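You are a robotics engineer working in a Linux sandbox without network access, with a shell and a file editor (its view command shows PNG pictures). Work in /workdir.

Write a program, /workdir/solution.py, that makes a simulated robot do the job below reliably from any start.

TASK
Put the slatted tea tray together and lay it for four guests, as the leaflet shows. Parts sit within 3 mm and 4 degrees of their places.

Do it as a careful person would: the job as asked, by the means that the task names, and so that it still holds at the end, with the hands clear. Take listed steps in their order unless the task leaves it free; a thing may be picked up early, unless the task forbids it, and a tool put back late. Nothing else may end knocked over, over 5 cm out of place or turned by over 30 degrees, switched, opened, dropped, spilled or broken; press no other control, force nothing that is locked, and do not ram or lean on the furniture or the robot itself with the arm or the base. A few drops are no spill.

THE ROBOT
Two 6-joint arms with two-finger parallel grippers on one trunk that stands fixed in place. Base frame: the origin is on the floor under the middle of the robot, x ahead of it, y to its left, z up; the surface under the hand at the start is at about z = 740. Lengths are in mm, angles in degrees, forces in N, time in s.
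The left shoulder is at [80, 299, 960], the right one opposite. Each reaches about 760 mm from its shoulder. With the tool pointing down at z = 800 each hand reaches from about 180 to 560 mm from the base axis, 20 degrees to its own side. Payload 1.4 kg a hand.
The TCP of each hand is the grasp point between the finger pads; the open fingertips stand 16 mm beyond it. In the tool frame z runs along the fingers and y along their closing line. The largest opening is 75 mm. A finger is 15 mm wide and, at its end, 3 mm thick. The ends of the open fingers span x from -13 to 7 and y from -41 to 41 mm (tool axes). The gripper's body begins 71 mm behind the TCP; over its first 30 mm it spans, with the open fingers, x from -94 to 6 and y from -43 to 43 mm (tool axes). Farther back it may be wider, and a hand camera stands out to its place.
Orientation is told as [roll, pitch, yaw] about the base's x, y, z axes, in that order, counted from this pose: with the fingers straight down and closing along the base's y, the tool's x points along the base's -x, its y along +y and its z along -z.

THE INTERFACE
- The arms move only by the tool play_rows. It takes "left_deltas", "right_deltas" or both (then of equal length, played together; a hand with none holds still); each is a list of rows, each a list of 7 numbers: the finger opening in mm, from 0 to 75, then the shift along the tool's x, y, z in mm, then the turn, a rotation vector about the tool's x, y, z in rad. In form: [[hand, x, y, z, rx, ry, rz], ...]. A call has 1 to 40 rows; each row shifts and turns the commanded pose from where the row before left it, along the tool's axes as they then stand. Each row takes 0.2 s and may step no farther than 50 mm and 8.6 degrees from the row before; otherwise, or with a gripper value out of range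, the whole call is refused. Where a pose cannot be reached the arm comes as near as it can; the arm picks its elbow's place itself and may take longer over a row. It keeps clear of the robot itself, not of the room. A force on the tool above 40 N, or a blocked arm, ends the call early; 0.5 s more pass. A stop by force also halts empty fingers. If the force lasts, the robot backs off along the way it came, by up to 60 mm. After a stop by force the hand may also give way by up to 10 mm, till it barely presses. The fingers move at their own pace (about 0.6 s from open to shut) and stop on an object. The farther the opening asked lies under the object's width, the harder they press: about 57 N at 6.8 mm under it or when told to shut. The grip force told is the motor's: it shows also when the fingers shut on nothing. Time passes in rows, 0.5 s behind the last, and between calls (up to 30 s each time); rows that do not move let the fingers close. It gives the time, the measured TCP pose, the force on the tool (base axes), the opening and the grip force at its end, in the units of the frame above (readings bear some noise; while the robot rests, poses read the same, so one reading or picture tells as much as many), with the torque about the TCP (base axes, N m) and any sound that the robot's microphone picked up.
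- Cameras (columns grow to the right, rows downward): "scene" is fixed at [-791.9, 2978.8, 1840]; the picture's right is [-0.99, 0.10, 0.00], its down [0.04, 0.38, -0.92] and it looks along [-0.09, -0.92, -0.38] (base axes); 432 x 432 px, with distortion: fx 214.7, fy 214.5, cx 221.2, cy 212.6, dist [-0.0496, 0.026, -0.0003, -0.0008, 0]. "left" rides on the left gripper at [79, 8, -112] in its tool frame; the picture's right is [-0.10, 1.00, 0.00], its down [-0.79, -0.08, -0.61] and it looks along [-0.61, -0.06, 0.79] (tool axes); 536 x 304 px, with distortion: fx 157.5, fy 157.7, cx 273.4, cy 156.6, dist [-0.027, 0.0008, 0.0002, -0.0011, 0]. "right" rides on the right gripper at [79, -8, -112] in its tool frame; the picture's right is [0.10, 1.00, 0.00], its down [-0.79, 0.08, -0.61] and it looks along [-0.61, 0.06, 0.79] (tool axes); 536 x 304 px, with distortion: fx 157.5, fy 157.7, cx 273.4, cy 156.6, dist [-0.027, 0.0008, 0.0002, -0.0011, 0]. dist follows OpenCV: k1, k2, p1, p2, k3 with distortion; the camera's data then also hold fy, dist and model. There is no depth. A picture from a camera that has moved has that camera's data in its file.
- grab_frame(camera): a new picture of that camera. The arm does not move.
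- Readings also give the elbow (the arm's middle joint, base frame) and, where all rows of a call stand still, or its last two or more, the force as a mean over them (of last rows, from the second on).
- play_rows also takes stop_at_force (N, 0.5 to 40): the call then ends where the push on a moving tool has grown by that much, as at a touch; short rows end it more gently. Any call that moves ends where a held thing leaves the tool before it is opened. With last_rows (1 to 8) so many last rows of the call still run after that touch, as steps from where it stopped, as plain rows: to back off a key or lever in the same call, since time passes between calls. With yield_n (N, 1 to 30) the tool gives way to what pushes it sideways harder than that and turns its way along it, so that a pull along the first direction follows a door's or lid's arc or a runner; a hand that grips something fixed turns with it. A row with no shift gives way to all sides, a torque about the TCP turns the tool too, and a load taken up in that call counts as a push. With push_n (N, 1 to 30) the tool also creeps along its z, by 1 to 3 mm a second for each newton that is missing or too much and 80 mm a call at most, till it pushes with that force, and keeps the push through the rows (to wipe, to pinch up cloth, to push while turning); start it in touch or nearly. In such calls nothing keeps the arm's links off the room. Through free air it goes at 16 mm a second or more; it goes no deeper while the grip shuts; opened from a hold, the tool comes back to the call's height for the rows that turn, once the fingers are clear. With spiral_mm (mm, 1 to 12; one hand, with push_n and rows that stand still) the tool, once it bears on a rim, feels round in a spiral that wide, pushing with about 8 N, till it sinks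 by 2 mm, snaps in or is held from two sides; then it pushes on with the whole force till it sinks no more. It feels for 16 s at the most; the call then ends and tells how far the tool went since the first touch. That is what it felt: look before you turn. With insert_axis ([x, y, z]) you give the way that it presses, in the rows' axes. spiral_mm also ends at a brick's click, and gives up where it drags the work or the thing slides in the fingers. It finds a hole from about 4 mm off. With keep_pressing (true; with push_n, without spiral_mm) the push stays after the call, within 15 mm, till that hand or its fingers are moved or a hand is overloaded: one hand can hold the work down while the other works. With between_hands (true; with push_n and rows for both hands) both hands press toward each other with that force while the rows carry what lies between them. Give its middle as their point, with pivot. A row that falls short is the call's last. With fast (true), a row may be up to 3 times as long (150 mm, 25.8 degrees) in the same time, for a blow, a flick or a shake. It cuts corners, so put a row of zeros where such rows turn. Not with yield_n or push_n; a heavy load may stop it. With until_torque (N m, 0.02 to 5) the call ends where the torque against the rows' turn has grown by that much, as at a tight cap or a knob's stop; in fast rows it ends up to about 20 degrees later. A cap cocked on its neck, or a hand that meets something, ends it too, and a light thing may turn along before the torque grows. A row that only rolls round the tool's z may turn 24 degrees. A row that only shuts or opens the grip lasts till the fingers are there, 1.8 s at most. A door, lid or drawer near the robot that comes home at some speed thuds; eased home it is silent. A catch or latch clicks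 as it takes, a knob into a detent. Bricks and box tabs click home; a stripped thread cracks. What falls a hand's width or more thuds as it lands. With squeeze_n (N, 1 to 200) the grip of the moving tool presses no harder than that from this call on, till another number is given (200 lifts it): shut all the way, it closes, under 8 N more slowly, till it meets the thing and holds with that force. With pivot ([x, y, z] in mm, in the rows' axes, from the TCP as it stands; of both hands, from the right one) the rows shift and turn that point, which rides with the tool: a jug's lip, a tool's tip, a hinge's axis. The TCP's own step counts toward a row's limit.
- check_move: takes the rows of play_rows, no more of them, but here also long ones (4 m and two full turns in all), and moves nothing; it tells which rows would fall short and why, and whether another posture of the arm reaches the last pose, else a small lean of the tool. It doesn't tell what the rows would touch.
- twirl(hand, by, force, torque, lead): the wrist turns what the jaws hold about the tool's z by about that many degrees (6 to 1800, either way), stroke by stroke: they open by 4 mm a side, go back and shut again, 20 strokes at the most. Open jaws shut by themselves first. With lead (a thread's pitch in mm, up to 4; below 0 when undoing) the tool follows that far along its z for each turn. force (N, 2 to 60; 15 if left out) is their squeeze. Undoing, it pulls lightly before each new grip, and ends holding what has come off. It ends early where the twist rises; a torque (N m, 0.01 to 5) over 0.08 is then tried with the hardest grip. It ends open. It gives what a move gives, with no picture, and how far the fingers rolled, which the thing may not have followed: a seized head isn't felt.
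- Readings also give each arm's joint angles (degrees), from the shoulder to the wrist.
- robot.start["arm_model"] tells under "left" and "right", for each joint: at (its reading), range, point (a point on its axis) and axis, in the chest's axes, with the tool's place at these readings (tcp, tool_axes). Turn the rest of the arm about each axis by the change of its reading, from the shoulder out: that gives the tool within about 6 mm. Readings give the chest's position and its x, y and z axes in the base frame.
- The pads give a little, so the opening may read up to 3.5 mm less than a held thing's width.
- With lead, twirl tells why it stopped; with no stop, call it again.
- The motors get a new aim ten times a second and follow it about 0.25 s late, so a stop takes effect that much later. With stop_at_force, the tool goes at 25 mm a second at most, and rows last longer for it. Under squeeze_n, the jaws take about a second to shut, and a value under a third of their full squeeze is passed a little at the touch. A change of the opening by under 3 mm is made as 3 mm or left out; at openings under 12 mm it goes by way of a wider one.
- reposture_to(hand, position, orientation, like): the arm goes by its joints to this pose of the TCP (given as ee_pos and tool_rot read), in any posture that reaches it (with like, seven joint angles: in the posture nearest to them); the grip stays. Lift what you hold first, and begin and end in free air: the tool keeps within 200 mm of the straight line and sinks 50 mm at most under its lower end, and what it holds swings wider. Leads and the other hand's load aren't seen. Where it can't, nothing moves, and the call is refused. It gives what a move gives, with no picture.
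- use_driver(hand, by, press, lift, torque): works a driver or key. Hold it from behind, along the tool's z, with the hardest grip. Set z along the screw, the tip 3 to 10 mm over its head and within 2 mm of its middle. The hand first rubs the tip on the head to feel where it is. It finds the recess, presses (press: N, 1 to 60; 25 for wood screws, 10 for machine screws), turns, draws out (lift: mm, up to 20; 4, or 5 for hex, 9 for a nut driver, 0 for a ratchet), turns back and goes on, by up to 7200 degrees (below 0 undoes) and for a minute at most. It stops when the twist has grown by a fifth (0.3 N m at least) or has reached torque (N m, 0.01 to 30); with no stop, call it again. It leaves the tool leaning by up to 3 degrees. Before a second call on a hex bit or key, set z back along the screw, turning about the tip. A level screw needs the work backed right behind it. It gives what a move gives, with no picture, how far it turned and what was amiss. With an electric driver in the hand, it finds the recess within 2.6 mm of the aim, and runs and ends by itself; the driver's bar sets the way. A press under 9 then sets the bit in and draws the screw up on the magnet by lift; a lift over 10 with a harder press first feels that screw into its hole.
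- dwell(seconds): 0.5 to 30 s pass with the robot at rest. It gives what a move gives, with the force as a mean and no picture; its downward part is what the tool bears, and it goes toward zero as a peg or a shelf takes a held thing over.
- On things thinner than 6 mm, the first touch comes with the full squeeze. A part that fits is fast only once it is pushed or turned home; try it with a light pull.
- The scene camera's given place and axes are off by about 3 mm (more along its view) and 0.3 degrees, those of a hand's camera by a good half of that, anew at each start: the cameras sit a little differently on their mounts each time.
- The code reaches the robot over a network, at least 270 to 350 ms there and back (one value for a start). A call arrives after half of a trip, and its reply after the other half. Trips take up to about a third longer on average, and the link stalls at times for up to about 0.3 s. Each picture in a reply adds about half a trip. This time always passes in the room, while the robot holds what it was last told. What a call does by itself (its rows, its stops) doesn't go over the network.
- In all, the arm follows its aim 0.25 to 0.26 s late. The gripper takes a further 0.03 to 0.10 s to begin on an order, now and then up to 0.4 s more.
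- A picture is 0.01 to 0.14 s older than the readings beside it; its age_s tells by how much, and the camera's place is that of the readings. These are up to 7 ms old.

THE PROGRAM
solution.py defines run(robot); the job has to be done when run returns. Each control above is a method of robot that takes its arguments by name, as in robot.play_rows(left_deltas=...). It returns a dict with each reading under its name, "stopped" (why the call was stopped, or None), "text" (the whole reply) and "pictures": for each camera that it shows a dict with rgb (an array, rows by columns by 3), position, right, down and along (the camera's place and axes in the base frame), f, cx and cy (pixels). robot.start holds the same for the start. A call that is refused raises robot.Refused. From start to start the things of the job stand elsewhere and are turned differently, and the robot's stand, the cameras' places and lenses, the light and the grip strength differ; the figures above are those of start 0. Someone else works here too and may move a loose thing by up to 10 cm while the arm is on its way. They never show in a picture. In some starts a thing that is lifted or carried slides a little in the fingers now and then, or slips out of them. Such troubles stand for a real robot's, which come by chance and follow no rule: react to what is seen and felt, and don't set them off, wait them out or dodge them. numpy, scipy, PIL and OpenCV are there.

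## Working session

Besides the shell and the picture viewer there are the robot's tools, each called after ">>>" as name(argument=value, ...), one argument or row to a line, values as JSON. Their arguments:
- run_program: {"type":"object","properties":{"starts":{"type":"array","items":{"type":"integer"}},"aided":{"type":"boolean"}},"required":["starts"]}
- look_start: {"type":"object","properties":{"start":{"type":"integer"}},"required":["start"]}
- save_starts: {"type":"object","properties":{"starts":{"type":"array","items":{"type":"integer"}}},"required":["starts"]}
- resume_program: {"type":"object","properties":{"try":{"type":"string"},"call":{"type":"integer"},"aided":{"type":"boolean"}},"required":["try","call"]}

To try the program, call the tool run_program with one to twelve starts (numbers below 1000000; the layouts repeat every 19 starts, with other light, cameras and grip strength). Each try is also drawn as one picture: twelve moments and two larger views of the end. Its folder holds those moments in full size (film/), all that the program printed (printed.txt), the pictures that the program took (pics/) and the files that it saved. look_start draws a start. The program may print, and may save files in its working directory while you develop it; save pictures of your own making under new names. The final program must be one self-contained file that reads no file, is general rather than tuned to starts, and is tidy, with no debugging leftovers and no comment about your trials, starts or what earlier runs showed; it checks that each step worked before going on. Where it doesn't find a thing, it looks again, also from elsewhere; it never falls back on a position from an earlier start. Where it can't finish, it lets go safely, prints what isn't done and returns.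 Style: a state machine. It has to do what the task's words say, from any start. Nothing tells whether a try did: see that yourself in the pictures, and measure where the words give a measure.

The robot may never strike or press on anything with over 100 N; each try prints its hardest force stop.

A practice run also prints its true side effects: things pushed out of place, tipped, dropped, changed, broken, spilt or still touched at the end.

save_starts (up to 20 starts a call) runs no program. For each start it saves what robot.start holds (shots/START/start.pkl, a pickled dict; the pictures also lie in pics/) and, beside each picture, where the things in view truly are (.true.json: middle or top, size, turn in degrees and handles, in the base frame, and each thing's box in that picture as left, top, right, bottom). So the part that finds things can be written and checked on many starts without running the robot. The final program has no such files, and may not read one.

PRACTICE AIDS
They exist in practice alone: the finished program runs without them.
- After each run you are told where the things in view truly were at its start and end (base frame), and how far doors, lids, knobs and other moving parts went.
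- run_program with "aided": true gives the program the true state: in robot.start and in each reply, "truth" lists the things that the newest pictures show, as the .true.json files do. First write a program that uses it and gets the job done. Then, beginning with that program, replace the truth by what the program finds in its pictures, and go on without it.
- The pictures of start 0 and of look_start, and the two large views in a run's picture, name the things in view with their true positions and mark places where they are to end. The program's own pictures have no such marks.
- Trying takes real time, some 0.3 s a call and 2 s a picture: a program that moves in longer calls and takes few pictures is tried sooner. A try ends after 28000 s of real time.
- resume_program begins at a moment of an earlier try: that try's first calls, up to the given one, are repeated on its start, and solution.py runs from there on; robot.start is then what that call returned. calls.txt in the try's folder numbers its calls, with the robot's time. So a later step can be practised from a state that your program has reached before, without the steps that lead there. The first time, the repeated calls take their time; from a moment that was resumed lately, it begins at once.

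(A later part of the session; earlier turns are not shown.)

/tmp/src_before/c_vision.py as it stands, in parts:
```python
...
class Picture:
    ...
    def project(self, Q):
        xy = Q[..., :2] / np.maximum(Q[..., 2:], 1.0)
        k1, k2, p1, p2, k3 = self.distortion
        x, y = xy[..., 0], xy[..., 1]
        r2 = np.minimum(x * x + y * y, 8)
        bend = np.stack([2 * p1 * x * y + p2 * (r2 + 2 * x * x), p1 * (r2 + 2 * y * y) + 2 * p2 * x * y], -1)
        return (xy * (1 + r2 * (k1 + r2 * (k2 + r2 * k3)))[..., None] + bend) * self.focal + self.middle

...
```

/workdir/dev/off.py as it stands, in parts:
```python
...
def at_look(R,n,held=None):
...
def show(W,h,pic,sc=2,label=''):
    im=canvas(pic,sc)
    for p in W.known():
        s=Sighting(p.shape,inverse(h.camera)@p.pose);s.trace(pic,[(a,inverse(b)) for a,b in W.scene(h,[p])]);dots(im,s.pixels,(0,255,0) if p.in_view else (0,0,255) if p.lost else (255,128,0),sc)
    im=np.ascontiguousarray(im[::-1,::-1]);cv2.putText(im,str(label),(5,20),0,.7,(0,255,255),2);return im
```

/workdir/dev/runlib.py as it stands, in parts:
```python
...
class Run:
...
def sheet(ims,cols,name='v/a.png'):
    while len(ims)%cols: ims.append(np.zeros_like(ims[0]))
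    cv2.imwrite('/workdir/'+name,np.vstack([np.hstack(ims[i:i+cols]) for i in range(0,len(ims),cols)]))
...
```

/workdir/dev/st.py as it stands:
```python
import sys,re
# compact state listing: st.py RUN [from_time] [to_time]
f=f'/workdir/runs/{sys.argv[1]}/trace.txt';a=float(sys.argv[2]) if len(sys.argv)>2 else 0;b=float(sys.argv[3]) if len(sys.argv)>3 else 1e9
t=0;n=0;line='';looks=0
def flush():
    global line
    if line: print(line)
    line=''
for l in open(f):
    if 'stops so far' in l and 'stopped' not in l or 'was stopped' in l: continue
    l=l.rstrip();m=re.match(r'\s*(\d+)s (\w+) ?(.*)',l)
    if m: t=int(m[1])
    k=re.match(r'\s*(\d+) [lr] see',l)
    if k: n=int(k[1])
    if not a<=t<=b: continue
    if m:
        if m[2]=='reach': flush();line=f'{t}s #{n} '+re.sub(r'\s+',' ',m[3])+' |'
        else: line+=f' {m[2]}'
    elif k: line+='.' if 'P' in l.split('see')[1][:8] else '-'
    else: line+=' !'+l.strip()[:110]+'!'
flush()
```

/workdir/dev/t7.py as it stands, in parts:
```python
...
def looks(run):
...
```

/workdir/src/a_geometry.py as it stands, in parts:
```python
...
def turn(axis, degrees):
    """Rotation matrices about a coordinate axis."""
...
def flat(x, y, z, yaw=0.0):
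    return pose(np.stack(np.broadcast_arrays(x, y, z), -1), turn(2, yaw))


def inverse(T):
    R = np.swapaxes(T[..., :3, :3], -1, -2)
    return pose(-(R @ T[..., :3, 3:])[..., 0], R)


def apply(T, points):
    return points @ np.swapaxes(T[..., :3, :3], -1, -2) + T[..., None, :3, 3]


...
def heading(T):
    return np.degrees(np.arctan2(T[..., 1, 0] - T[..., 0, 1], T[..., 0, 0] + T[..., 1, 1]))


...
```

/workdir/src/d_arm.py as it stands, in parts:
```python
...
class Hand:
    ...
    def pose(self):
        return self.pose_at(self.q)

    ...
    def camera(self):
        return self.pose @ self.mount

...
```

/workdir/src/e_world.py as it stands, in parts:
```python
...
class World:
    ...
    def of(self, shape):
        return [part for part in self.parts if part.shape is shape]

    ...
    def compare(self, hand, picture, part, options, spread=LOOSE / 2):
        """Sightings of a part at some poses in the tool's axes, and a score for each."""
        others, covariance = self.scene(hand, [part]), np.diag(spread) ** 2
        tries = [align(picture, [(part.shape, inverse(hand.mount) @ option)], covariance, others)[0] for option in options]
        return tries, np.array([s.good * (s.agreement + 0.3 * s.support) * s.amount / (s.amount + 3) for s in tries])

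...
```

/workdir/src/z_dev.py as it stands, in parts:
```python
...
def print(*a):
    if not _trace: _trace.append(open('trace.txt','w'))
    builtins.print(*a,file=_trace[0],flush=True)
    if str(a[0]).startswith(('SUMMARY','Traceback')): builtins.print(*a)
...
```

View /workdir/v/a.png

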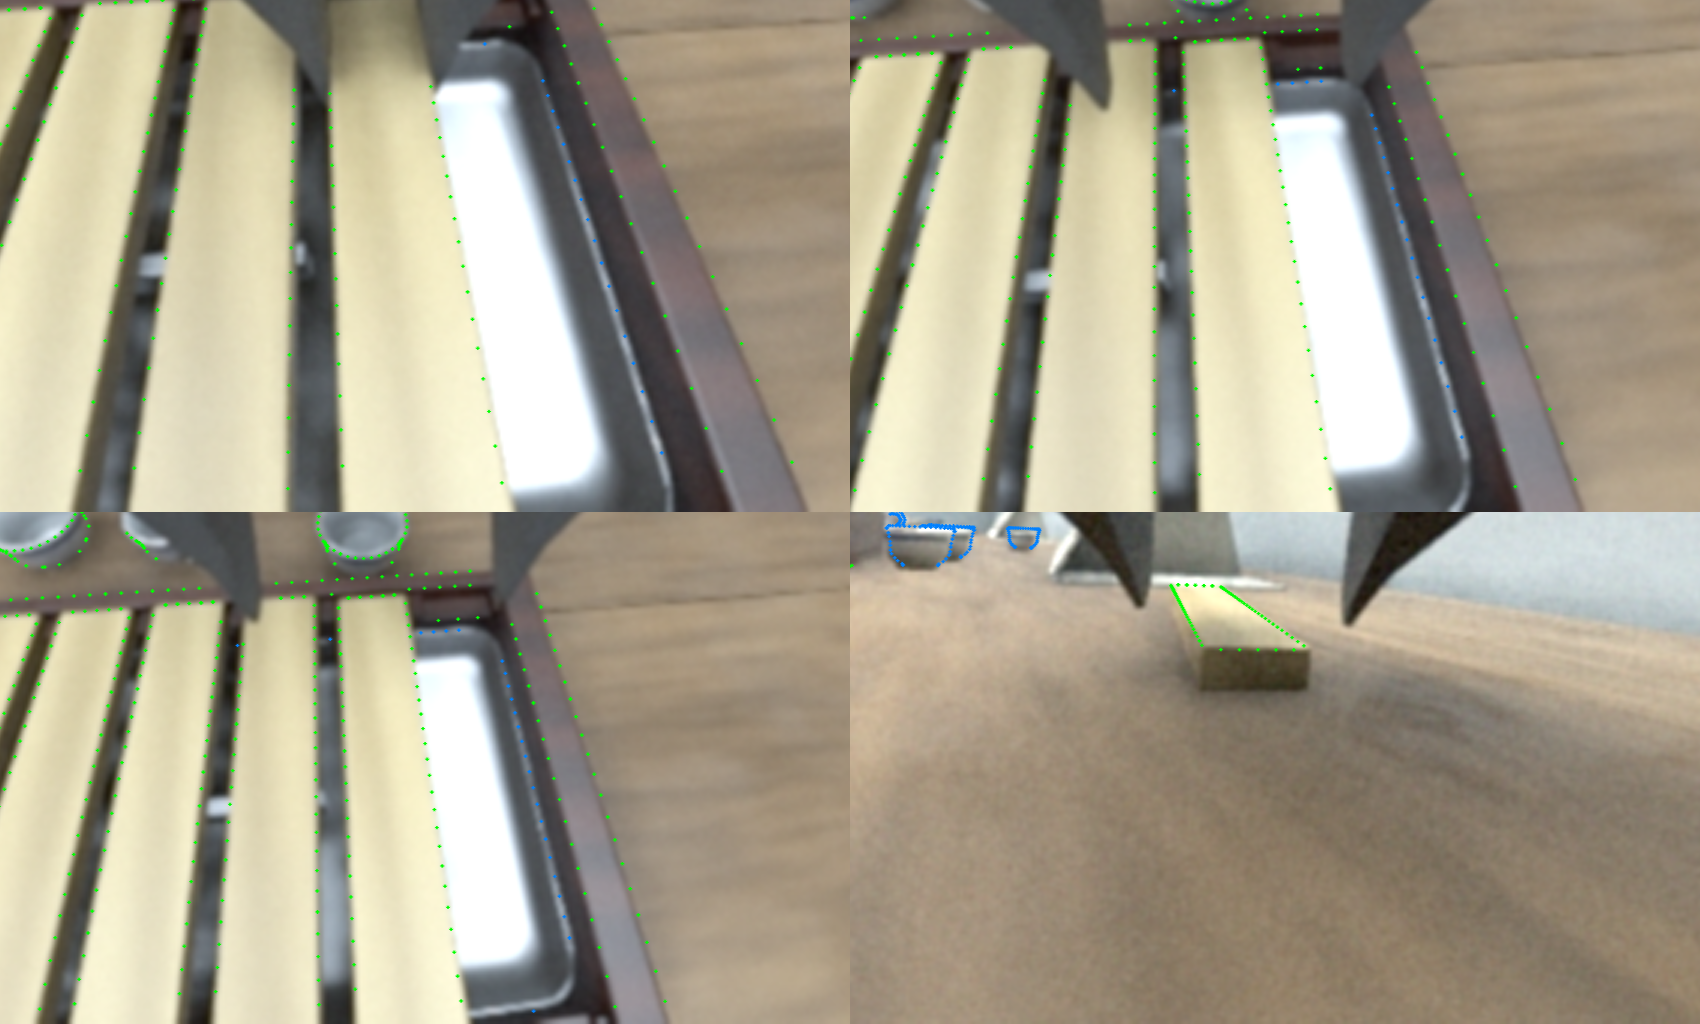

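```bash
cd /workdir/dev; cat > t8.py <<'E'
from off import *
R=Run('029_start113')
def opts(T):
    return [T@pose((0,0,(a+b)/2),turn(0,np.degrees((b-a)/158))) for a,b in product((0,12),repeat=2)]
for n in [n for n in R.looks if 337<=n<=700][::3]:
    W,h,pic=at_look(R,n)
    if W.frame.local is None or not W.frame.in_view: continue
    F=W.frame.pose;row=[]
    for p in sorted(W.of(SLAT),key=lambda p:-p.pose[1,3]):
        loc=inverse(F)@p.pose
        if abs(loc[2,3]-36)>3 or abs(loc[1,3])>5 or not p.in_view: row.append(' '*24);continue
        t,sc=W.compare(h,pic,p,[inverse(h.pose)@o for o in opts(p.pose)],(0.7,1,0.5,0.3,0.3,0.5))
        row.append(' '.join('%3d'%(100*x) for x in sc)+'*'*int(sc.argmax()>0)+' '*int(sc.argmax()==0)+' s%.1f  |'%t[0].share)
    print(n,R.looks[n]['state'][:6].ljust(6),apply(inverse(F),h.camera[None,:3,3])[0].round(),*row[2:])
E
python3 t8.py; sed -n 1,340p ../src/f_planner.py | grep -n "def viewpoint" -A22
```

```text
337 check  [ 52. -31. 232.] 119   0 119   0  s0.8  | 122 115   0   0  s0.7  | 100  95 102   0* s0.8  |                         
345 grasp  [525. 166.  47.]                                                                                                    
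353 grasp  [524. 162.  30.]                                                                                                    
362 grasp  [523. 161.  32.]                                                                                                    
370 set_as [419.   7.  36.]                                                                                                    
378 set_as [417.  10.  29.]                                                                                                    
387 reach  [298.  63. 189.] 123   0   0 108  s1.0  | 115   0   0   0  s0.7  |                                                  
394 grasp  [303.  68. 134.] 123   0   0 119  s1.0  | 120   0   0 122* s0.6  |                                                  
402 carry  [ 94. -82. 198.] 122 103   0   0  s1.0  | 124  99 112   0  s0.9  |                                                  
410 set_do [ 93. -84. 180.] 121   0   0   0  s1.0  | 123  93 114   0  s0.9  |                                                  
419 set_do [ 94. -86. 179.] 124   0   0   0  s1.0  | 123  91 114   0  s0.9  |                                                  
425 feel_i [ 95. -91. 185.] 122  83   0   0  s1.0  | 123  92 112   0  s0.9  |                                                  
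433 feel_i [ 96. -95. 170.] 122   0   0   0  s1.0  | 124   0 109   0  s0.9  |                                                  
442 feel_i [ 96. -96. 166.] 124   0   0   0  s1.0  | 123   0 104   0  s0.9  |                                                  
448 feel_i [ 95. -94. 179.] 121  76   0   0  s1.0  | 122   0 110   0  s1.0  |                                                  
455 feel_i [ 97. -90. 160.] 121   0   0   0  s1.0  | 123   0  88   0  s0.8  |                          117  87  74   0  s0.7  |
486 set_do [115. -71. 159.] 122   0   0   0  s0.7  | 113   0   0   0  s0.4  |                          122   0  87   0  s0.7  |
495 set_do [116. -70. 161.] 122   0   0   0  s0.7  | 113   0   0   0  s0.4  |                          122   0  84   0  s0.7  |
504 check  [115. -71. 230.] 123 117 116   0  s1.0  | 115   0  84   0  s0.5  |                          119   0 114   0  s0.7  |
510 check  [ 12. -18. 277.] 121 120 121   0  s0.6  | 122 108 116   0  s0.7  |                          119 115 119 117* s0.8  |
516 grasp  [140.  34. 188.]                           62   0  67   0* s0.1  |                          124  96   0   0  s1.0  |
523 set_do [143.  21. 186.]                           69   0  81   0* s0.2  |                          117  86   0   0  s1.0  |
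532 set_do [142.  22. 190.]  86  86   0   0* s0.1  |  69   0  63   0  s0.2  |                          124  91   0   0  s1.0  |
540 set_do [142.  19. 185.]                           79   0  75   0  s0.2  |                          124  88   0   0  s1.0  |
548 check  [102. -22. 278.] 123 110 123 112  s0.9  | 110  87 111  84* s0.6  |                          122   0 122   0  s0.7  |
554 grasp  [140.  30. 249.] 117   0   0   0  s0.5  |  98   0  78   0  s0.3  |                          121 105   0  73  s1.0  |
562 carry  [139.  28. 218.]  95  95   0   0  s0.2  |  71   0  69   0  s0.2  |                          118 106   0   0  s1.0  |
569 set_do [143.  22. 191.]                           69   0  63   0  s0.2  |                          117  91   0   0  s1.0  |
578 set_do [142.  21. 190.]                           69   0  63   0  s0.2  |                          121  86   0   0  s1.0  |
586 check  [140.  21. 300.] 116  97  87  94  s0.8  | 104   0  87   0  s0.5  |                          124 114  97  93  s1.0  |
592 reach  [142.  30. 290.] 118  99   0   0  s0.7  | 110   0  83   0  s0.5  |                          122 117  97  95  s1.0  |
599 carry  [140.  30. 216.]  95  95   0   0  s0.2  |  78   0  69   0  s0.2  |                          118 114   0   0  s1.0  |
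606 set_do [144.  20. 187.]                           69   0  69   0  s0.2  |                          124  88   0   0  s1.0  |
615 check  [143.  18. 263.] 117  77   0   0  s0.6  | 101   0  73   0  s0.3  |                          120  96  95  85  s1.0  |
646 carry  [-245. -175.   89.]                                                                                                    
654 set_as [-249. -171.   68.]                                                                                                    
662 check  [-256. -165.  137.]                                                                                                    
669 grasp  [-363. -104.  190.] 111  68   0 111* s0.4  | 117   0   0   0  s0.6  |                          104   0   0   0  s0.3  |
676 carry  [ 24.  28. 209.] 108 101   0   0  s1.0  | 104   0  92   0  s0.9  |                                                  
684 set_do [ 26.  30. 189.] 108 102   0   0  s1.0  | 105   0   0   0  s0.8  |                                                  
692 check  [ 25.  29. 288.] 123 119 100  86  s0.9  | 123  96 121  81  s0.9  |                                                  
299:    def viewpoint(self, hand, point, height, spin=0.0):
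300-        """The tool pose from which the camera best sees a point from about this height; None if there is none."""
301-        towards = np.degrees(np.arctan2(*(point - hand.shoulder)[1::-1]))
302-        tilt, swerve, rise = (grid.ravel() for grid in np.meshgrid(np.arange(-20, 51, 10), (-30, 0, 30), (0, 40, 80)))
303-        R = turn(2, towards + spin + swerve) @ turn(1, -tilt) @ DOWN
304-        ray = R @ unit(np.array([-0.3, 0, 1]))
305-        tools = pose(point + ray * ((height + rise) / ray[:, 2])[:, None] - R @ hand.mount[:3, 3], R)
306-        clear = self.depths(apply(tools, hand.gripper.cloud(WIDE_OPEN)), 20)[0] < -20
307-        costs = np.where(clear & (hand.joints_for(tools)[1] > 15), np.abs(tilt) + np.abs(swerve) + 0.5 * rise, np.inf)
308-        return tools[costs.argmin()] if costs.min() < np.inf else None
309-
310-    def route(self, hand, target):
311-        """Joint readings that lead to a tool pose: up, across as low as is safe for a load that may swing, and down."""
312-        points = hand.gripper.cloud(hand.opening or hand.width)
313-        if self.part is not None and self.part.parent is hand:
314-            load = apply(self.part.local, np.vstack([sole(self.part.shape), self.part.shape.extremes]))
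315-            points = np.vstack([points, load, *apply(pose(R=turn(1, np.array([-15, 15]))), load)])
316-        end, distance, best = hand.joints_near(target), length(target[:3, 3] - hand.pose[:3, 3]), (np.inf, None)
317-        share = np.linspace(0, 1, 3 + int(np.abs(end - hand.q).max() / 1.5 + distance / 20))
318-        direct = hand.pose_at(hand.q + share[:, None] * (end - hand.q))
319-        allowed = max(-8, trunk_depth(apply(direct[[0, -1]], points)).max() + 2)
320-        inward = unit((hand.shoulder - direct[:, :3, 3]) * (1, 1, 0)) * np.sin(np.pi * share)[:, None] ** 0.7
321-        for bow, bearing in ((0, 0), (50, 0), (50, 180), (60, 90), (60, 270), (110, 0), (110, 180), (130, 90), (130, 270)):
```

```bash
cd /workdir; python3 dev/st.py 029_start116 | cut -c1-200 | grep -v slat; n=$(grep -n "reach pitcher" runs/029_start116/trace.txt | head -1 | cut -d: -f1); sed -n "$n,+32p" runs/029_start116/trace.txt | cut -c1-200
```

```text
 survey---------- search-----
55s #31 drip pan left fam 0 at [357.9 579.5 739.9] lean 0 tilt 0 to ('drip pan', array([365.1, 340.1])) |. grasp... carry.. set_down........ check..
608s #404 pitcher left fam 0 at [459.6 -78.6 740.2] lean 0 tilt 20 to ('pitcher', array([400.3, 280. ])) |. grasp..... carry.- set_down-- check..
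658s #434 teapot left fam 1 at [467.2 840.1 740.1] lean 0 tilt 54 to ('table', array([335., 675.])) |. grasp..... carry.. set_aside.... check..
708s #470 teapot left fam 0 at [339. 679.2 740.1] lean 0 tilt 0 to ('teapot', array([403., 400.])) |. grasp........ carry.. set_down... check..
769s #512 sieve left fam 0 at [299.5 -98.9 740.1] lean 0 tilt 0 to ('sieve', array([401. , 279.5])) |. grasp.. carry.. set_down..... check..
815s #542 lid left fam 0 at [548.1 661.8 739.5] lean 0 tilt 38 to ('table', array([455., 555.])) |. confirm.
823s #546 lid left fam 0 at [628.1 666.6 740. ] lean 0 tilt 50 to ('table', array([455., 555.])) |. grasp..... carry.. set_aside.... check..
873s #582 lid left fam 0 at [452.8 555.1 739.8] lean 0 tilt 0 to ('lid', array([403.5, 400.9])) |. grasp.. carry.. set_down.. check..
911s #603 cup 1 left fam 0 at [557.2 399. 739.7] lean 0 tilt 0 to ('cup 1', array([322.2, 434.5])) |. grasp.. carry.. set_down.... check....
962s #634 cup 1 left fam 0 at [320.5 433.3 789. ] lean 0 tilt 0 to ('cup 1', array([322.1, 434.6])) |. grasp.. carry.. set_down........... check..
1023s #679 cup 2 left fam 0 at [566.5 277.5 739.6] lean 0 tilt 0 to ('cup 2', array([320.5, 372.7])) |. grasp..... carry.. set_down... check..
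1074s #712 cup 3 left fam 0 at [566.7 595.7 740. ] lean 0 tilt 30 to ('cup 3', array([319.3, 310.7])) |. grasp...... carry.. set_down.... check....
1140s #755 cup 3 left fam 0 at [318.2 314.3 788.9] lean 0 tilt 10 to ('cup 3', array([319.3, 310.9])) |. grasp.. carry.. set_down.... check..
1180s #782 cup 4 left fam 0 at [634.9 -3.3 739.8] lean 0 tilt 45 to ('table', array([455., 75.])) |. grasp....- carry.. set_aside..- check..
1228s #815 cup 4 left fam 0 at [458.9 73.1 740. ] lean 0 tilt 0 to ('cup 4', array([317.9, 248.8])) |. grasp.. carry.. set_down.. check.. inspect.. finish !The tray is laid.! !SUMMARY troubles 2 state
   608s reach pitcher left fam 0 at [459.6 -78.6 740.2] lean 0 tilt 20 to ('pitcher', array([400.3, 280. ]))
    406 l see  3  P0.89   grasp [37.6 -0.6 96.2  0.8  1.5  0.6] M[459.7 -78.4 773.2] L0 T[472.0, -67.0, 773.0] -78.0 0
   613s grasp 
    408 l see  3  P0.91   grasp [20.2  2.1 56.4  0.1 -0.  -0.1] M[459.9 -78.4 773.2] L0 T[472.0, -67.0, 773.0] -78.0 0
    411 l see  3  P0.93   grasp [22.7  0.5 61.1  0.2 -0.1  0.1] M[459.9 -78.4 773.2] L0 T[472.0, -67.0, 773.0] -78.0 0
    414 l see  3  P0.92   grasp [22.6 -0.  61.9 -0.  -0.   0.2] M[460.  -78.4 773.2] L0 T[472.0, -67.0, 773.0] -78.0 0
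    417 l see  3  P0.90   grasp [17.4 -0.2 54.4 -0.1 -0.4  0.2] M[460.  -78.4 773.2] L0 T[472.0, -67.0, 773.0] -78.0 0
    419 l see  3  P0.80   grasp [-0.9 -0.8 -1.7 -0.1 -0.3  0.1] M[460.  -78.5 773.1] L0 T[472.0, -67.0, 773.0] -78.0 0
   634s carry width 55.6
    422 l see  3  P0.57   inhand [ 2.6  0.1  4.4 -0.  -0.3  0.3]
    424 l see  7F --   est [-3.9  0.6 25.9] yaw -0.7 lean 0.9 TRUE [-3.  1. 26.] yaw -27.0 tilt 3 inhand [ 2.6  0.1  4.4 -0.  -0.3  0.3]
   641s set_down 
    426 l see  7F --   est [-0.3  0.4  6.1] yaw 0.2 lean 0.3 TRUE [0. 1. 6.] yaw -26.0 tilt 3 inhand [ 2.6  0.1  4.4 -0.1 -0.3  0.3]
    428 l see  7F --   est [-0.  -0.6  0.5] yaw -0.1 lean 0.1 TRUE [0. 0. 1.] yaw -26.0 tilt 3 inhand [ 2.6  0.1  4.4 -0.  -0.3  0.3]
   654s check width 64.8
    432 l see 10F P0.86   est [-0.8 -0.4 -0. ] yaw -0.2 lean 0.0 TRUE [-1.  0.  0.] yaw -26.0 tilt 0 M[400.9 279.3 821.3] L0 T[405.0, 289.0, 821.0] 64.0 0
    434 l see 10F P0.83   est [-0.7 -0.4 -0. ] yaw -1.1 lean 0.0 TRUE [-1.  0.  0.] yaw -26.0 tilt 0 M[400.9 279.4 821.3] L0 T[405.0, 289.0, 821.0] 64.0 0
   658s reach teapot left fam 1 at [467.2 840.1 740.1] lean 0 tilt 54 to ('table', array([335., 675.]))
    436 l see  1  P0.83   grasp [46.6 -0.8 38.1 -0.4 -0.1  0. ] M[467.5 840.4 768.6] L0 T[462.0, 853.0, 768.0] -55.0 0
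   664s grasp 
    438 l see  1  P0.72   grasp [11.2 -2.8 11.1 -0.1 -0.4  0.1] M[467.8 840.4 768.6] L0 T[462.0, 853.0, 768.0] -55.0 0
    441 l see  1  P0.73   grasp [25.   0.4 12.  -0.   0.9  0.4] M[467.7 840.5 768.6] L0 T[462.0, 853.0, 768.0] -55.0 0
    444 l see  1  P0.68   grasp [19.   0.3 10.3 -0.2  0.9  0.1] M[467.8 840.5 768.6] L0 T[462.0, 853.0, 768.0] -55.0 0
    447 l see  1  P0.73   grasp [16.2  0.3 10.8  0.1 -0.1 -0. ] M[467.8 840.6 768.6] L0 T[462.0, 853.0, 768.0] -55.0 0
    449 l see  1  P0.69   grasp [ 0.2  0.2  0.8  0.1 -0.2 -0.1] M[467.8 840.6 768.6] L0 T[462.0, 853.0, 768.0] -55.0 0
   684s carry width 38.4
    452 l see  1  P0.74   inhand [-7.5 -0.9  1.3  0.8 -2.6  1.2]
    454 l see  3  P0.74   est [ 3.6 -5.6 21.3] yaw -0.1 lean 1.9 inhand [-7.3 -0.8  1.1  0.9 -3.1  1.1]
   689s set_aside 
    456 l see  2  P0.72   est [ 1.7 -2.6  5.5] yaw 0.0 lean 1.0 inhand [-6.9 -0.5  0.9  1.2 -3.6  1. ]
    459 l see  3  P0.71   est [-1.2 -1.8  5.9] yaw 0.4 lean 1.0 inhand [-6.7 -0.4  0.8  1.4 -4.   0.8]
    462 l see  3  P0.68   est [-0.2 -0.6  7.8] yaw 0.1 lean 0.5 inhand [-6.6 -0.3  0.7  1.5 -4.2  0.8]
    464 l see  3  P0.76   est [-2.4  5.   3.1] yaw 0.0 lean 2.0 inhand [-7.  -0.5  0.9  1.4 -3.7  1.2]
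```

```bash
cd /workdir; python3 dev/st.py 029_start138 | cut -c1-300 | grep -v "slat [0-9]"
```

```text
 survey----------
44s #21 drip pan left fam 0 at [364.6 604.5 740.1] lean 0 tilt 0 to ('drip pan', array([356.7, 354.2])) |. grasp....... carry.. set_down..... check..
469s #310 pitcher left fam 0 at [480.7 -41.4 739.9] lean 0 tilt 20 to ('pitcher', array([393.1, 297. ])) |. grasp...... carry.. set_down.... check..
525s #349 teapot left fam 0 at [364.3 801. 740.2] lean 0 tilt 30 to ('teapot', array([390.5, 417.1])) |. grasp..... carry.. set_down....... check..
592s #391 sieve right fam 0 at [ 424. -149.4 740.3] lean 0 tilt 0 to ('table', array([335., -75.])) |. grasp.. carry.. set_aside... check..
632s #416 sieve left fam 0 at [338.1 -72.7 740.1] lean 0 tilt 0 to ('sieve', array([392.3, 297.9])) |. grasp.. carry.. set_down.. check..
668s #438 lid left fam 0 at [263.4 774. 740. ] lean 0 tilt 0 to ('lid', array([389.4, 417.2])) |. grasp...... carry.. set_down.... check..
727s #477 cup 1 left fam 0 at [524.7 319.2 739.7] lean 0 tilt 0 to ('cup 1', array([307.7, 448.5])) |. grasp.. carry.. set_down.... check..
767s #504 cup 2 left fam 0 at [521.2 413.5 739.8] lean 0 tilt 0 to ('cup 2', array([309. , 386.5])) |. grasp..... carry.. set_down....... check..
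826s #546 cup 3 left fam 0 at [588.4 243.8 739.6] lean 0 tilt 0 to ('cup 3', array([310.5, 324.6])) |. confirm- search--------------------------- search------------------------ search------------------ search------------------- search------------------ search------------------ search----------------
```

```bash
cd /workdir; awk '/^ *[0-9]+s/{t=$1+0} t>=810 && t<=1000' runs/029_start138/trace.txt | cut -c1-180 | head -60; cd dev; cat > t9.py <<'E'
from off import *
R=Run('029_start116');ims=[]
for n in (406,417,432,434):
    W,h,pic=at_look(R,n);p,=W.of(PITCHER);c=pic.project((inverse(h.camera)@p.pose@flat(0,0,55))[None,:3,3])[0]
    sc=5;im=show(W,h,pic,sc,n);x,y=((pic.size-c)*sc).astype(int);im=np.pad(im,((300,300),(300,300),(0,0)))[y:y+600,x:x+600].copy();cv2.putText(im,str(n),(5,20),0,.7,(0,255,255),2);ims.append(im)
    turns=flat(0,0,0,np.arange(0,360,15));t,s=W.compare(h,pic,p,inverse(h.pose)@p.pose@turns,(.7,.7,.7,.7,.7,6));print(n,(100*s).astype(int),[round(heading(inverse(p.pose)@h.camera@t[i].fitted)) for i in (-2,-1,0,1,2)])
sheet(ims,2)
E
python3 t9.py
```

```text
   822s check width 56.8
    544 l see 14F P0.98   est [ 0.2 -1.   0. ] yaw -0.0 lean 0.0 TRUE [ 0. -1.  0.] yaw -0.0 tilt 0 M[308.3 386.3 804.8] L0 T[322.0, 381.0, 804.0] -152.0 0
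    546 l see 14F P1.00   est [ 0.2 -0.9  0. ] yaw 0.0 lean 0.0 TRUE [ 0. -1.  0.] yaw -0.0 tilt 0 M[308.3 386.3 804.8] L0 T[322.0, 381.0, 804.0] -152.0 0
   826s reach cup 3 left fam 0 at [588.4 243.8 739.6] lean 0 tilt 0 to ('cup 3', array([310.5, 324.6]))
    548 l see  7F P1.00 ['cup']  grasp [ 2.   0.1 63.1 -1.9  0.1  0.2] M[588.5 243.6 755.6] L0 T[600.0, 232.0, 756.0] -113.0 0
   831s confirm 
    550 l see 11F -- ['pitcher', 'sieve'] 
   836s search 
    552 l see 10F -- ['pitcher', 'sieve'] 
    554 l see 12F -- ['pitcher', 'sieve'] 
    556 l see 11F -- ['pitcher', 'sieve'] 
    558 l see 12F -- ['pitcher', 'sieve'] 
    560 l see 12F -- ['pitcher', 'sieve'] 
    562 l see 12F -- ['pitcher', 'sieve'] 
    564 l see 12F -- ['pitcher', 'sieve'] 
    566 l see 12F -- ['pitcher', 'sieve'] 
    568 l see 12F -- ['pitcher', 'sieve'] 
    570 l see 10F -- ['slat', 'slat', 'pitcher', 'sieve'] 
    572 l see 12F -- ['pitcher', 'sieve'] 
    574 l see 11F -- ['pitcher', 'sieve'] 
    576 l see 11F -- ['pitcher', 'sieve'] 
    578 l see 11F -- ['pitcher', 'sieve'] 
    580 l see 10F -- ['pitcher', 'sieve'] 
    582 l see  7F -- ['slat', 'slat', 'pitcher', 'sieve']  M[411.2 267.1 753. ] L0 T[404.0, 291.0, 853.0] -175.0 0
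    584 l see 11F -- ['slat', 'slat', 'pitcher', 'sieve'] 
    586 l see 10F -- ['slat', 'slat', 'pitcher', 'sieve'] 
    588 l see  9F -- ['slat', 'slat', 'pitcher', 'sieve'] 
    590 l see 10F -- ['slat', 'pitcher', 'sieve'] 
    592 l see 10F -- ['slat', 'pitcher', 'sieve'] 
    594 l see 10F -- ['slat', 'pitcher', 'sieve'] 
    596 l see 10F -- ['slat', 'pitcher', 'sieve'] 
    598 l see  9F -- ['slat', 'slat', 'pitcher', 'sieve'] 
    600 l see  6F -- ['slat', 'slat', 'pitcher', 'sieve'] 
    603 r see  0  -- ['slat', 'slat', 'pitcher', 'sieve']  M[292.4 364.6 753. ] L0 T[316.0, 345.0, 814.0] -159.0 76
    605 r see  4F -- ['pitcher', 'sieve'] 
   966s search 
    608 l see  8F -- ['slat', 'pitcher', 'sieve'] 
    610 l see 10F -- ['slat', 'pitcher', 'sieve'] 
    612 l see  9F -- ['slat', 'pitcher', 'sieve'] 
    614 l see  9F -- ['slat', 'slat', 'pitcher', 'sieve'] 
    616 l see 10F -- ['slat', 'slat', 'pitcher', 'sieve'] 
    619 r see  0  -- ['slat', 'slat', 'sieve'] 
    621 r see  1F -- ['slat', 'slat', 'sieve'] 
    623 r see  3F -- ['slat', 'slat', 'sieve'] 
    625 r see  0  -- ['slat', 'slat', 'sieve'] 
    627 r see  1  -- ['slat', 'slat', 'sieve'] 
    629 r see  0  -- ['slat', 'slat', 'sieve'] 
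    631 r see  0  -- ['slat', 'slat', 'sieve'] 
    633 r see  0  -- ['slat', 'slat', 'sieve'] 
    635 r see  0  -- ['slat', 'slat', 'sieve'] 
    637 r see  2  -- ['slat', 'slat', 'sieve'] 
    640 l see  0  -- ['slat', 'slat', 'sieve'] 
    642 l see  4F -- ['slat', 'slat', 'sieve'] 
    644 l see 11F -- ['sieve'] 
    646 l see 11F -- ['sieve'] 
    648 l see  4F -- ['sieve'] 
    650 l see  0  -- ['sieve'] 
    653 r see  7F -- ['sieve'] 
    655 r see  5F -- ['sieve'] 
    657 r see  0  -- ['sieve'] 
406 [106 103  99 101 103  94   0   0   0   0  92   0   0   0  90   0  92   0  93  96 105 121 121 121] [-27, -24, -9, 9, 28]
417 [112 103 100 100  95   0   0   0   0  94  96   0   0   0  97   0   0   0  99  98 108 121 126 124] [-29, -27, -11, 9, 28]
432 [101  98  97 100  93   0  94  98  93  95   0   0   0   0  90  93  91   0   0  90 101 107 115 116] [-29, -26, -4, 11, 30]
434 [102  97  93  95  96  92  92  88  90   0  89   0   0   0   0  90   0   0  87  95 100 113 116 117] [-27, -24, -13, 15, 30]
```

View /workdir/v/a.png

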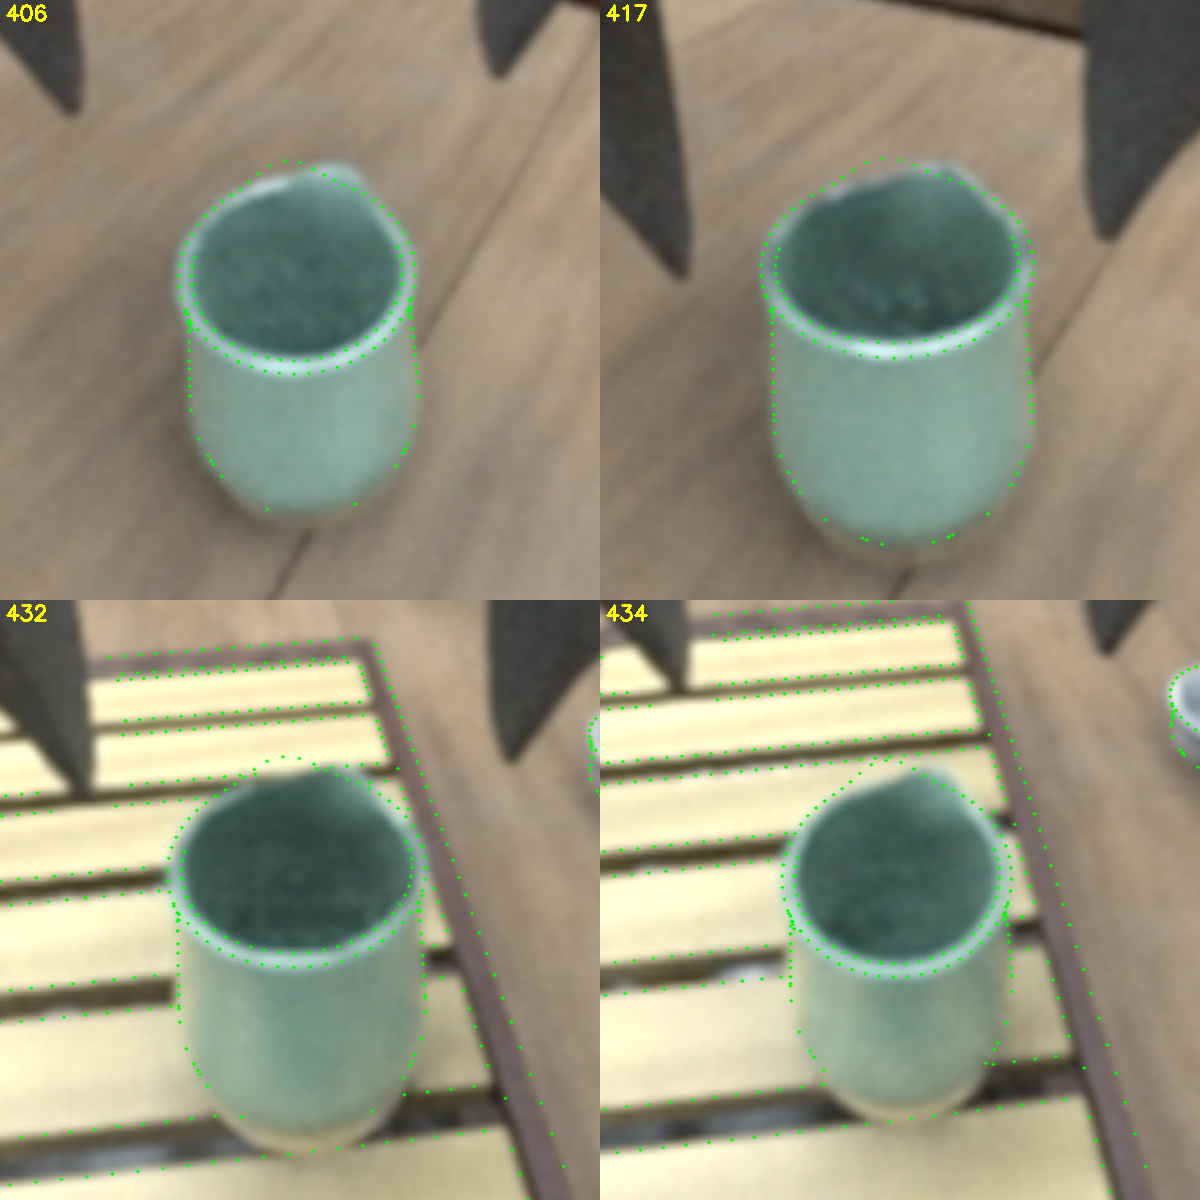

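```bash
cd /workdir/dev; cat > t9.py <<'E'
from off import *
R=Run('029_start138');ims=[]
for n in (546,548,550,552):
    W,h,pic=at_look(R,n);ims.append(show(W,h,pic,2,n)[100:,150:950])
sheet(ims,2)
prev=None
for n,l in R.looks.items():
    if 540<n<660:
        t=[(x['name'][-6:],x['centre'],x['tilt']) for x in l['truth'] or [] if x['name'] in('tea sieve','tea pitcher')]
        print(n,l['side'],l['cam'][:3,3].round(),t,[(a,T[:3,3].round(),v,lost) for a,T,v,lost in l['parts'] if a in('sieve','pitcher')])
E
python3 t9.py | cut -c1-250 | head -32
```

```text
544 left [305. 310. 967.] [('itcher', [404.0, 291.0, 821.0], 0), (' sieve', [404.0, 292.0, 853.0], 0)] [('pitcher', array([393., 298., 788.]), True, False), ('sieve', array([393., 298., 840.]), True, False)]
546 left [ 305.  310. 1003.] [('itcher', [404.0, 291.0, 821.0], 0), (' sieve', [404.0, 292.0, 853.0], 0)] [('pitcher', array([393., 298., 788.]), True, False), ('sieve', array([393., 299., 840.]), True, False)]
548 left [596. 166. 948.] [('itcher', [404.0, 291.0, 821.0], 0), (' sieve', [404.0, 292.0, 853.0], 0)] [('pitcher', array([393., 298., 788.]), True, False), ('sieve', array([262., 493., 776.]), True, False)]
550 left [ 210.  440. 1039.] [('itcher', [404.0, 291.0, 821.0], 0), (' sieve', [404.0, 292.0, 853.0], 0)] [('pitcher', array([393., 298., 788.]), False, True), ('sieve', array([262., 493., 776.]), False, True)]
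552 left [ 372.  388. 1053.] [('itcher', [404.0, 291.0, 821.0], 0), (' sieve', [404.0, 292.0, 853.0], 0)] [('pitcher', array([393., 298., 788.]), False, True), ('sieve', array([262., 493., 776.]), False, True)]
554 left [ 288.  386. 1049.] [('itcher', [404.0, 291.0, 821.0], 0), (' sieve', [404.0, 292.0, 853.0], 0)] [('pitcher', array([393., 298., 788.]), False, True), ('sieve', array([262., 493., 776.]), False, True)]
556 left [ 254.  322. 1050.] [('itcher', [404.0, 291.0, 821.0], 0), (' sieve', [404.0, 292.0, 853.0], 0)] [('pitcher', array([393., 298., 788.]), False, True), ('sieve', array([262., 493., 776.]), False, True)]
558 left [ 275.  230. 1051.] [('itcher', [404.0, 291.0, 821.0], 0), (' sieve', [404.0, 292.0, 853.0], 0)] [('pitcher', array([393., 298., 788.]), False, True), ('sieve', array([262., 493., 776.]), False, True)]
560 left [ 332.  175. 1051.] [('itcher', [404.0, 291.0, 821.0], 0), (' sieve', [404.0, 292.0, 853.0], 0)] [('pitcher', array([393., 298., 788.]), False, True), ('sieve', array([262., 493., 776.]), False, True)]
562 left [ 370.  400. 1003.] [('itcher', [404.0, 291.0, 821.0], 0), (' sieve', [404.0, 292.0, 853.0], 0)] [('pitcher', array([378., 310., 740.]), False, True), ('sieve', array([262., 493., 776.]), False, True)]
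564 left [ 271.  381. 1003.] [('itcher', [404.0, 291.0, 821.0], 0), (' sieve', [404.0, 292.0, 853.0], 0)] [('pitcher', array([378., 310., 740.]), False, True), ('sieve', array([262., 493., 776.]), False, True)]
566 left [ 236.  296. 1002.] [('itcher', [404.0, 291.0, 821.0], 0), (' sieve', [404.0, 292.0, 853.0], 0)] [('pitcher', array([378., 310., 740.]), False, True), ('sieve', array([262., 493., 776.]), False, True)]
568 left [ 303.  225. 1005.] [('itcher', [404.0, 291.0, 821.0], 0), (' sieve', [404.0, 292.0, 853.0], 0)] [('pitcher', array([378., 310., 740.]), False, True), ('sieve', array([262., 493., 776.]), False, True)]
570 left [ 391.  239. 1004.] [('itcher', [404.0, 291.0, 821.0], 0), (' sieve', [404.0, 292.0, 853.0], 0)] [('pitcher', array([378., 310., 740.]), False, True), ('sieve', array([262., 493., 776.]), False, True)]
572 left [ 266.  513. 1018.] [('itcher', [404.0, 291.0, 821.0], 0), (' sieve', [404.0, 292.0, 853.0], 0)] [('pitcher', array([418., 296., 740.]), False, True), ('sieve', array([262., 493., 776.]), False, True)]
574 left [ 211.  530. 1019.] [('itcher', [404.0, 291.0, 821.0], 0), (' sieve', [404.0, 292.0, 853.0], 0)] [('pitcher', array([418., 296., 740.]), False, True), ('sieve', array([262., 493., 776.]), False, True)]
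576 left [ 159.  463. 1021.] [('itcher', [404.0, 291.0, 821.0], 0), (' sieve', [404.0, 292.0, 853.0], 0)] [('pitcher', array([418., 296., 740.]), False, True), ('sieve', array([262., 493., 776.]), False, True)]
578 left [ 180.  376. 1018.] [('itcher', [404.0, 291.0, 821.0], 0), (' sieve', [404.0, 292.0, 853.0], 0)] [('pitcher', array([418., 296., 740.]), False, True), ('sieve', array([262., 493., 776.]), False, True)]
580 left [ 276.  365. 1018.] [('itcher', [404.0, 291.0, 821.0], 0), (' sieve', [404.0, 292.0, 853.0], 0)] [('pitcher', array([418., 296., 740.]), False, True), ('sieve', array([262., 493., 776.]), False, True)]
582 left [403. 365. 984.] [('itcher', [404.0, 291.0, 821.0], 0), (' sieve', [404.0, 291.0, 853.0], 0)] [('pitcher', array([418., 296., 740.]), False, True), ('sieve', array([411., 267., 740.]), False, True)]
584 left [260. 361. 983.] [('itcher', [343.0, 316.0, 815.0], 93), (' sieve', [316.0, 345.0, 814.0], 76)] [('pitcher', array([418., 296., 740.]), False, True), ('sieve', array([411., 267., 740.]), False, True)]
586 left [270. 263. 982.] [('itcher', [343.0, 316.0, 815.0], 93), (' sieve', [316.0, 345.0, 814.0], 76)] [('pitcher', array([418., 296., 740.]), False, True), ('sieve', array([411., 267., 740.]), False, True)]
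588 left [333. 188. 986.] [('itcher', [343.0, 316.0, 815.0], 93), (' sieve', [316.0, 345.0, 814.0], 76)] [('pitcher', array([418., 296., 740.]), False, True), ('sieve', array([411., 267., 740.]), False, True)]
590 left [422. 202. 982.] [('itcher', [343.0, 316.0, 815.0], 93), (' sieve', [316.0, 345.0, 814.0], 76)] [('pitcher', array([418., 296., 740.]), False, True), ('sieve', array([411., 267., 740.]), False, True)]
592 left [ 196.  213. 1069.] [('itcher', [343.0, 316.0, 815.0], 93), (' sieve', [316.0, 345.0, 814.0], 76)] [('pitcher', array([418., 296., 740.]), False, True), ('sieve', array([669., 602., 740.]), False, True)]
594 left [ 220.  297. 1073.] [('itcher', [343.0, 316.0, 815.0], 93), (' sieve', [316.0, 345.0, 814.0], 76)] [('pitcher', array([418., 296., 740.]), False, True), ('sieve', array([669., 602., 740.]), False, True)]
596 left [ 200.  385. 1068.] [('itcher', [343.0, 316.0, 815.0], 93), (' sieve', [316.0, 345.0, 814.0], 76)] [('pitcher', array([418., 296., 740.]), False, True), ('sieve', array([669., 602., 740.]), False, True)]
598 left [ 133.  446. 1070.] [('itcher', [343.0, 316.0, 815.0], 93), (' sieve', [316.0, 345.0, 814.0], 76)] [('pitcher', array([418., 296., 740.]), False, True), ('sieve', array([669., 602., 740.]), False, True)]
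600 left [  46.  460. 1071.] [('itcher', [343.0, 316.0, 815.0], 93), (' sieve', [316.0, 345.0, 814.0], 76)] [('pitcher', array([418., 296., 740.]), False, True), ('sieve', array([669., 602., 740.]), False, True)]
603 right [ 194. -213. 1070.] [('itcher', [343.0, 316.0, 815.0], 93), (' sieve', [316.0, 345.0, 814.0], 76)] [('pitcher', array([358., 325., 740.]), False, True), ('sieve', array([292., 365., 740.]), False, True)]
605 right [ 222. -297. 1071.] [('itcher', [343.0, 316.0, 815.0], 93)] [('pitcher', array([358., 325., 740.]), False, True), ('sieve', array([292., 365., 740.]), False, True)]
608 left [ 289.  332. 1003.] [('itcher', [343.0, 316.0, 815.0], 93), (' sieve', [316.0, 345.0, 814.0], 76)] [('pitcher', array([276., 250., 740.]), False, True), ('sieve', array([ 341., -311.,  740.]), False, True)]
```

```bash
cd /workdir; sed -n 95,215p src/f_planner.py; sed -n 310,340p src/f_planner.py
```

```text
    LID: [Pinches(LID, 42, 64, 15, flat(0, 0, 9, ALL_ROUND)), Pinches(LID, 31, 56, 15, flat(0, 0, 3, ALL_ROUND))],
    CUP: [Pinches(CUP, 47, 75, 16, flat(0, 0, 29, ALL_ROUND)), Pinches(CUP, 43, 70, 16, flat(0, 0, 17, ALL_ROUND))]}


def sole(shape):
    """A sparse grid over the shape's footprint."""
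    return np.unique(((shape.skin / 8).round() * 8).clip(shape.skin.min(0), shape.skin.max(0)) * (1, 1, 0), axis=0)


def symmetries(shape):
    return flat(0, 0, 0, np.arange(0, 360, shape.period or 10))


def grown(heights, margin):
    return cv2.dilate(heights, cv2.getStructuringElement(cv2.MORPH_ELLIPSE, (2 * margin // GRID + 1,) * 2))


def trunk_depth(points):
    """How deep the points reach into the room that the robot's trunk may take up."""
    x, y, z = np.moveaxis(points, -1, 0)
    return np.max([np.minimum.reduce([front - x, side - np.abs(y), top - z]) for front, side, top in TRUNK], axis=(0, -1))


def trunk_margin(hand, q):
    """How far the gripper stays out of the zone in which the robot guards its trunk."""
    x, y, z = np.moveaxis(apply(hand.forward(q), GUARDED), -1, 0)
    return np.maximum.reduce([x - GUARD_FRONT, np.abs(y) - 420, z - 897]).min(-1)


class Plan(NamedTuple):
    """How to take a part, and the pose to leave it in: its place, a spot on the table, or none that is known yet."""
    cost: float = np.inf
    hand: Hand = None
    grips: Grips = None
    grip: int = 0
    spot: np.ndarray = None


def cheapest(*plans):
    return min(plans, key=lambda plan: plan.cost)


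class Planner:
    """Chooses grips and routes over a height map of the table, from which the part in question is left out."""

    def __init__(self, world, part=None):
        self.world, self.part = world, part
        parts, trunk = relief(other for other in world.known() if part is None or part not in (other, other.parent)), relief(())
        for x, y, z in TRUNK:
            rows, columns = cells_under(np.array([(x, -y), (x, y)]), GRID)
            trunk[:rows[0], columns[0]:columns[1]] = z
        leaflet = cv2.resize(world.leaflet(), parts.shape[::-1], interpolation=cv2.INTER_NEAREST) + TABLE
        self.tops = {margin: np.maximum(leaflet, grown(np.maximum(parts, trunk), margin)) for margin in (0, 4, 10, 20)}
        self.tops["passing"] = np.maximum(grown(parts, 20) + 18, leaflet)
        self.tops["tall"] = cv2.dilate(np.maximum(trunk, leaflet), np.ones((31, 31))) + 10

    def depths(self, points, *margins):
        """How deep the points reach under the things on the table, when these are grown by each margin."""
        cells = cells_under(points, GRID)
        return [(self.tops[margin][cells] - points[..., 2]).max(-1) for margin in margins]

    def reach_costs(self, hand, tools):
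        """How near each pose takes the arm to the ends of its joints, or to where the robot guards its trunk."""
        q, margin = hand.joints_for(tools)
        above, upper_margin = hand.joints_for(raised(tools, GRIPS[self.part.shape][0].entry + 15))
        margin = np.minimum.reduce([margin, upper_margin + 1, trunk_margin(hand, q) + 2, trunk_margin(hand, above) + 2])
        stretched = np.maximum(0, 38 - np.minimum(q, above)[..., 2])
        return np.where(margin > 3, 0.6 * np.maximum(0, 25 - margin) + 4 * np.maximum(0, 13 - margin) + 8 * stretched, np.inf)

    def costs(self, hand, tools, opening):
        """What speaks against each tool pose: the arm's limits, and things close to the gripper."""
        costs = self.reach_costs(hand, tools)
        near = np.flatnonzero(costs < np.inf)
        cloud = hand.gripper.cloud(opening)
        tips, body = (apply(tools[near], cloud[which]) for which in (cloud[:, 2] > -12, cloud[:, 2] <= -12))
        if self.part.shape is SLAT and opening < GRIPS[SLAT][0].opening:
            tips[..., 2] += 10 * (tips[..., 2] > TABLE + 25)
        (touch, close, loose), (hit, beside) = self.depths(tips, 0, 4, 10), self.depths(body, 10, 20)
        costs[near] += np.where((touch > 0) | (hit > -4), np.inf,
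                                25 * (close > 0) + 6 * (loose > 0) + 2 * np.maximum(0, hit + 12) + 5 * (beside > -10))
        return costs

    def pick_opening(self, grips):
        in_pocket = self.part.shape is SLAT and TABLE + FRAME.ledge_top - 8 < self.part.pose[2, 3] < TABLE + FRAME.height - 3
        return grips.release + 1 if in_pocket and lean(self.part.pose) < 15 else grips.opening

    def pick_costs(self, hand, grips, at, opening):
        costs = self.costs(hand, at @ grips.approach, opening) + grips.cost
        if isinstance(grips, Pinches):
            costs += 80 * np.abs((at @ grips.held)[:, 2, 1]) + 0.2 * (180 - lean(at @ grips.held))
            near, cloud = costs < np.inf, hand.gripper.cloud(opening - 6)
            coming = inverse(at) @ raised(at @ grips.held[near, None], np.array([8, 16, 28, 40]))
            costs[near] += 50 * (self.part.shape.distance(apply(coming, cloud[cloud[:, 2] > -45])) < 0).any((1, 2))
        elif grips.least_cost:
            swung = apply(at @ grips.approach @ inverse(grips.held), sole(self.part.shape)) * (1, 1, 0) + at[2, 3] * UP
            costs += 40 * (self.depths(swung, 4)[0] > 3)
        return costs

    def place_costs(self, hand, grips, at):
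        """For each grip, the cost of the best way to set the part down at a pose with it."""
        return grips.best_of_kind(self.costs(hand, at @ grips.held, grips.release))

    def picks(self, grips, banned):
        """For each hand, the cost of taking the part with each grip."""
        picks = {hand: self.pick_costs(hand, grips, self.part.resting, self.pick_opening(grips)) for hand in self.world.hands}
        for hand, family, grip in banned:
            picks[hand][grip if family is grips else []] += 60
        return picks

    def plan(self, target, banned=(), direct=True):
        leaning = lean(self.part.pose)
        best = self.plan_upright(target, banned, direct) if leaning < 45 else Plan()
        for grips in PINCHES[self.part.shape] if best.cost == np.inf and leaning > 10 else ():
            best = cheapest(best, *(Plan(costs.min(), hand, grips, costs.argmin()) for hand, costs in self.picks(grips, banned).items()))
        return best

    def plan_upright(self, target, banned, direct):
        families, hands, best = GRIPS[self.part.shape], self.world.hands, Plan()
        main = families[0]
        places = {hand: self.place_costs(hand, main, target) + main.cost + 60 * (lean(main.held) < 149) for hand in hands}
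        onward = min((costs + main.cost).min() for costs in places.values())
    def route(self, hand, target):
        """Joint readings that lead to a tool pose: up, across as low as is safe for a load that may swing, and down."""
        points = hand.gripper.cloud(hand.opening or hand.width)
        if self.part is not None and self.part.parent is hand:
            load = apply(self.part.local, np.vstack([sole(self.part.shape), self.part.shape.extremes]))
            points = np.vstack([points, load, *apply(pose(R=turn(1, np.array([-15, 15]))), load)])
        end, distance, best = hand.joints_near(target), length(target[:3, 3] - hand.pose[:3, 3]), (np.inf, None)
        share = np.linspace(0, 1, 3 + int(np.abs(end - hand.q).max() / 1.5 + distance / 20))
        direct = hand.pose_at(hand.q + share[:, None] * (end - hand.q))
        allowed = max(-8, trunk_depth(apply(direct[[0, -1]], points)).max() + 2)
        inward = unit((hand.shoulder - direct[:, :3, 3]) * (1, 1, 0)) * np.sin(np.pi * share)[:, None] ** 0.7
        for bow, bearing in ((0, 0), (50, 0), (50, 180), (60, 90), (60, 270), (110, 0), (110, 180), (130, 90), (130, 270)):
            if 0.5 * bow >= best[0]:
                break
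            base, lift = pose(bow * inward @ turn(2, bearing)) @ direct, np.zeros(len(share))
            for _ in range(5):
                way = hand.joints_near(raised(base, lift))
                swept = apply(hand.pose_at(way), points)
                lacking, near = self.depths(swept, "passing", "tall")
                lacking = np.maximum(lacking, 30.0 * ((trunk_margin(hand, way) < 1) | (trunk_depth(swept) > allowed)))
                if lacking.max() < 3:
                    break
                lift = np.maximum(lift, lift + lacking)
                lift = np.minimum(np.maximum.accumulate(lift), np.maximum.accumulate(lift[::-1])[::-1])
            cost = lift.max() + 0.5 * bow + 150 * (near > 0).mean()
            if lacking.max() < 10 and cost < best[0]:
                up, down = (hand.joints_near(raised(base[i], lift[i] * np.linspace(0, 1, 5))) for i in (0, -1))
                best = cost, np.vstack([up[1:], way, down[::-1]])
        if best[1] is None:
            raise Trouble("there is no clear way")
        return best[1]
```

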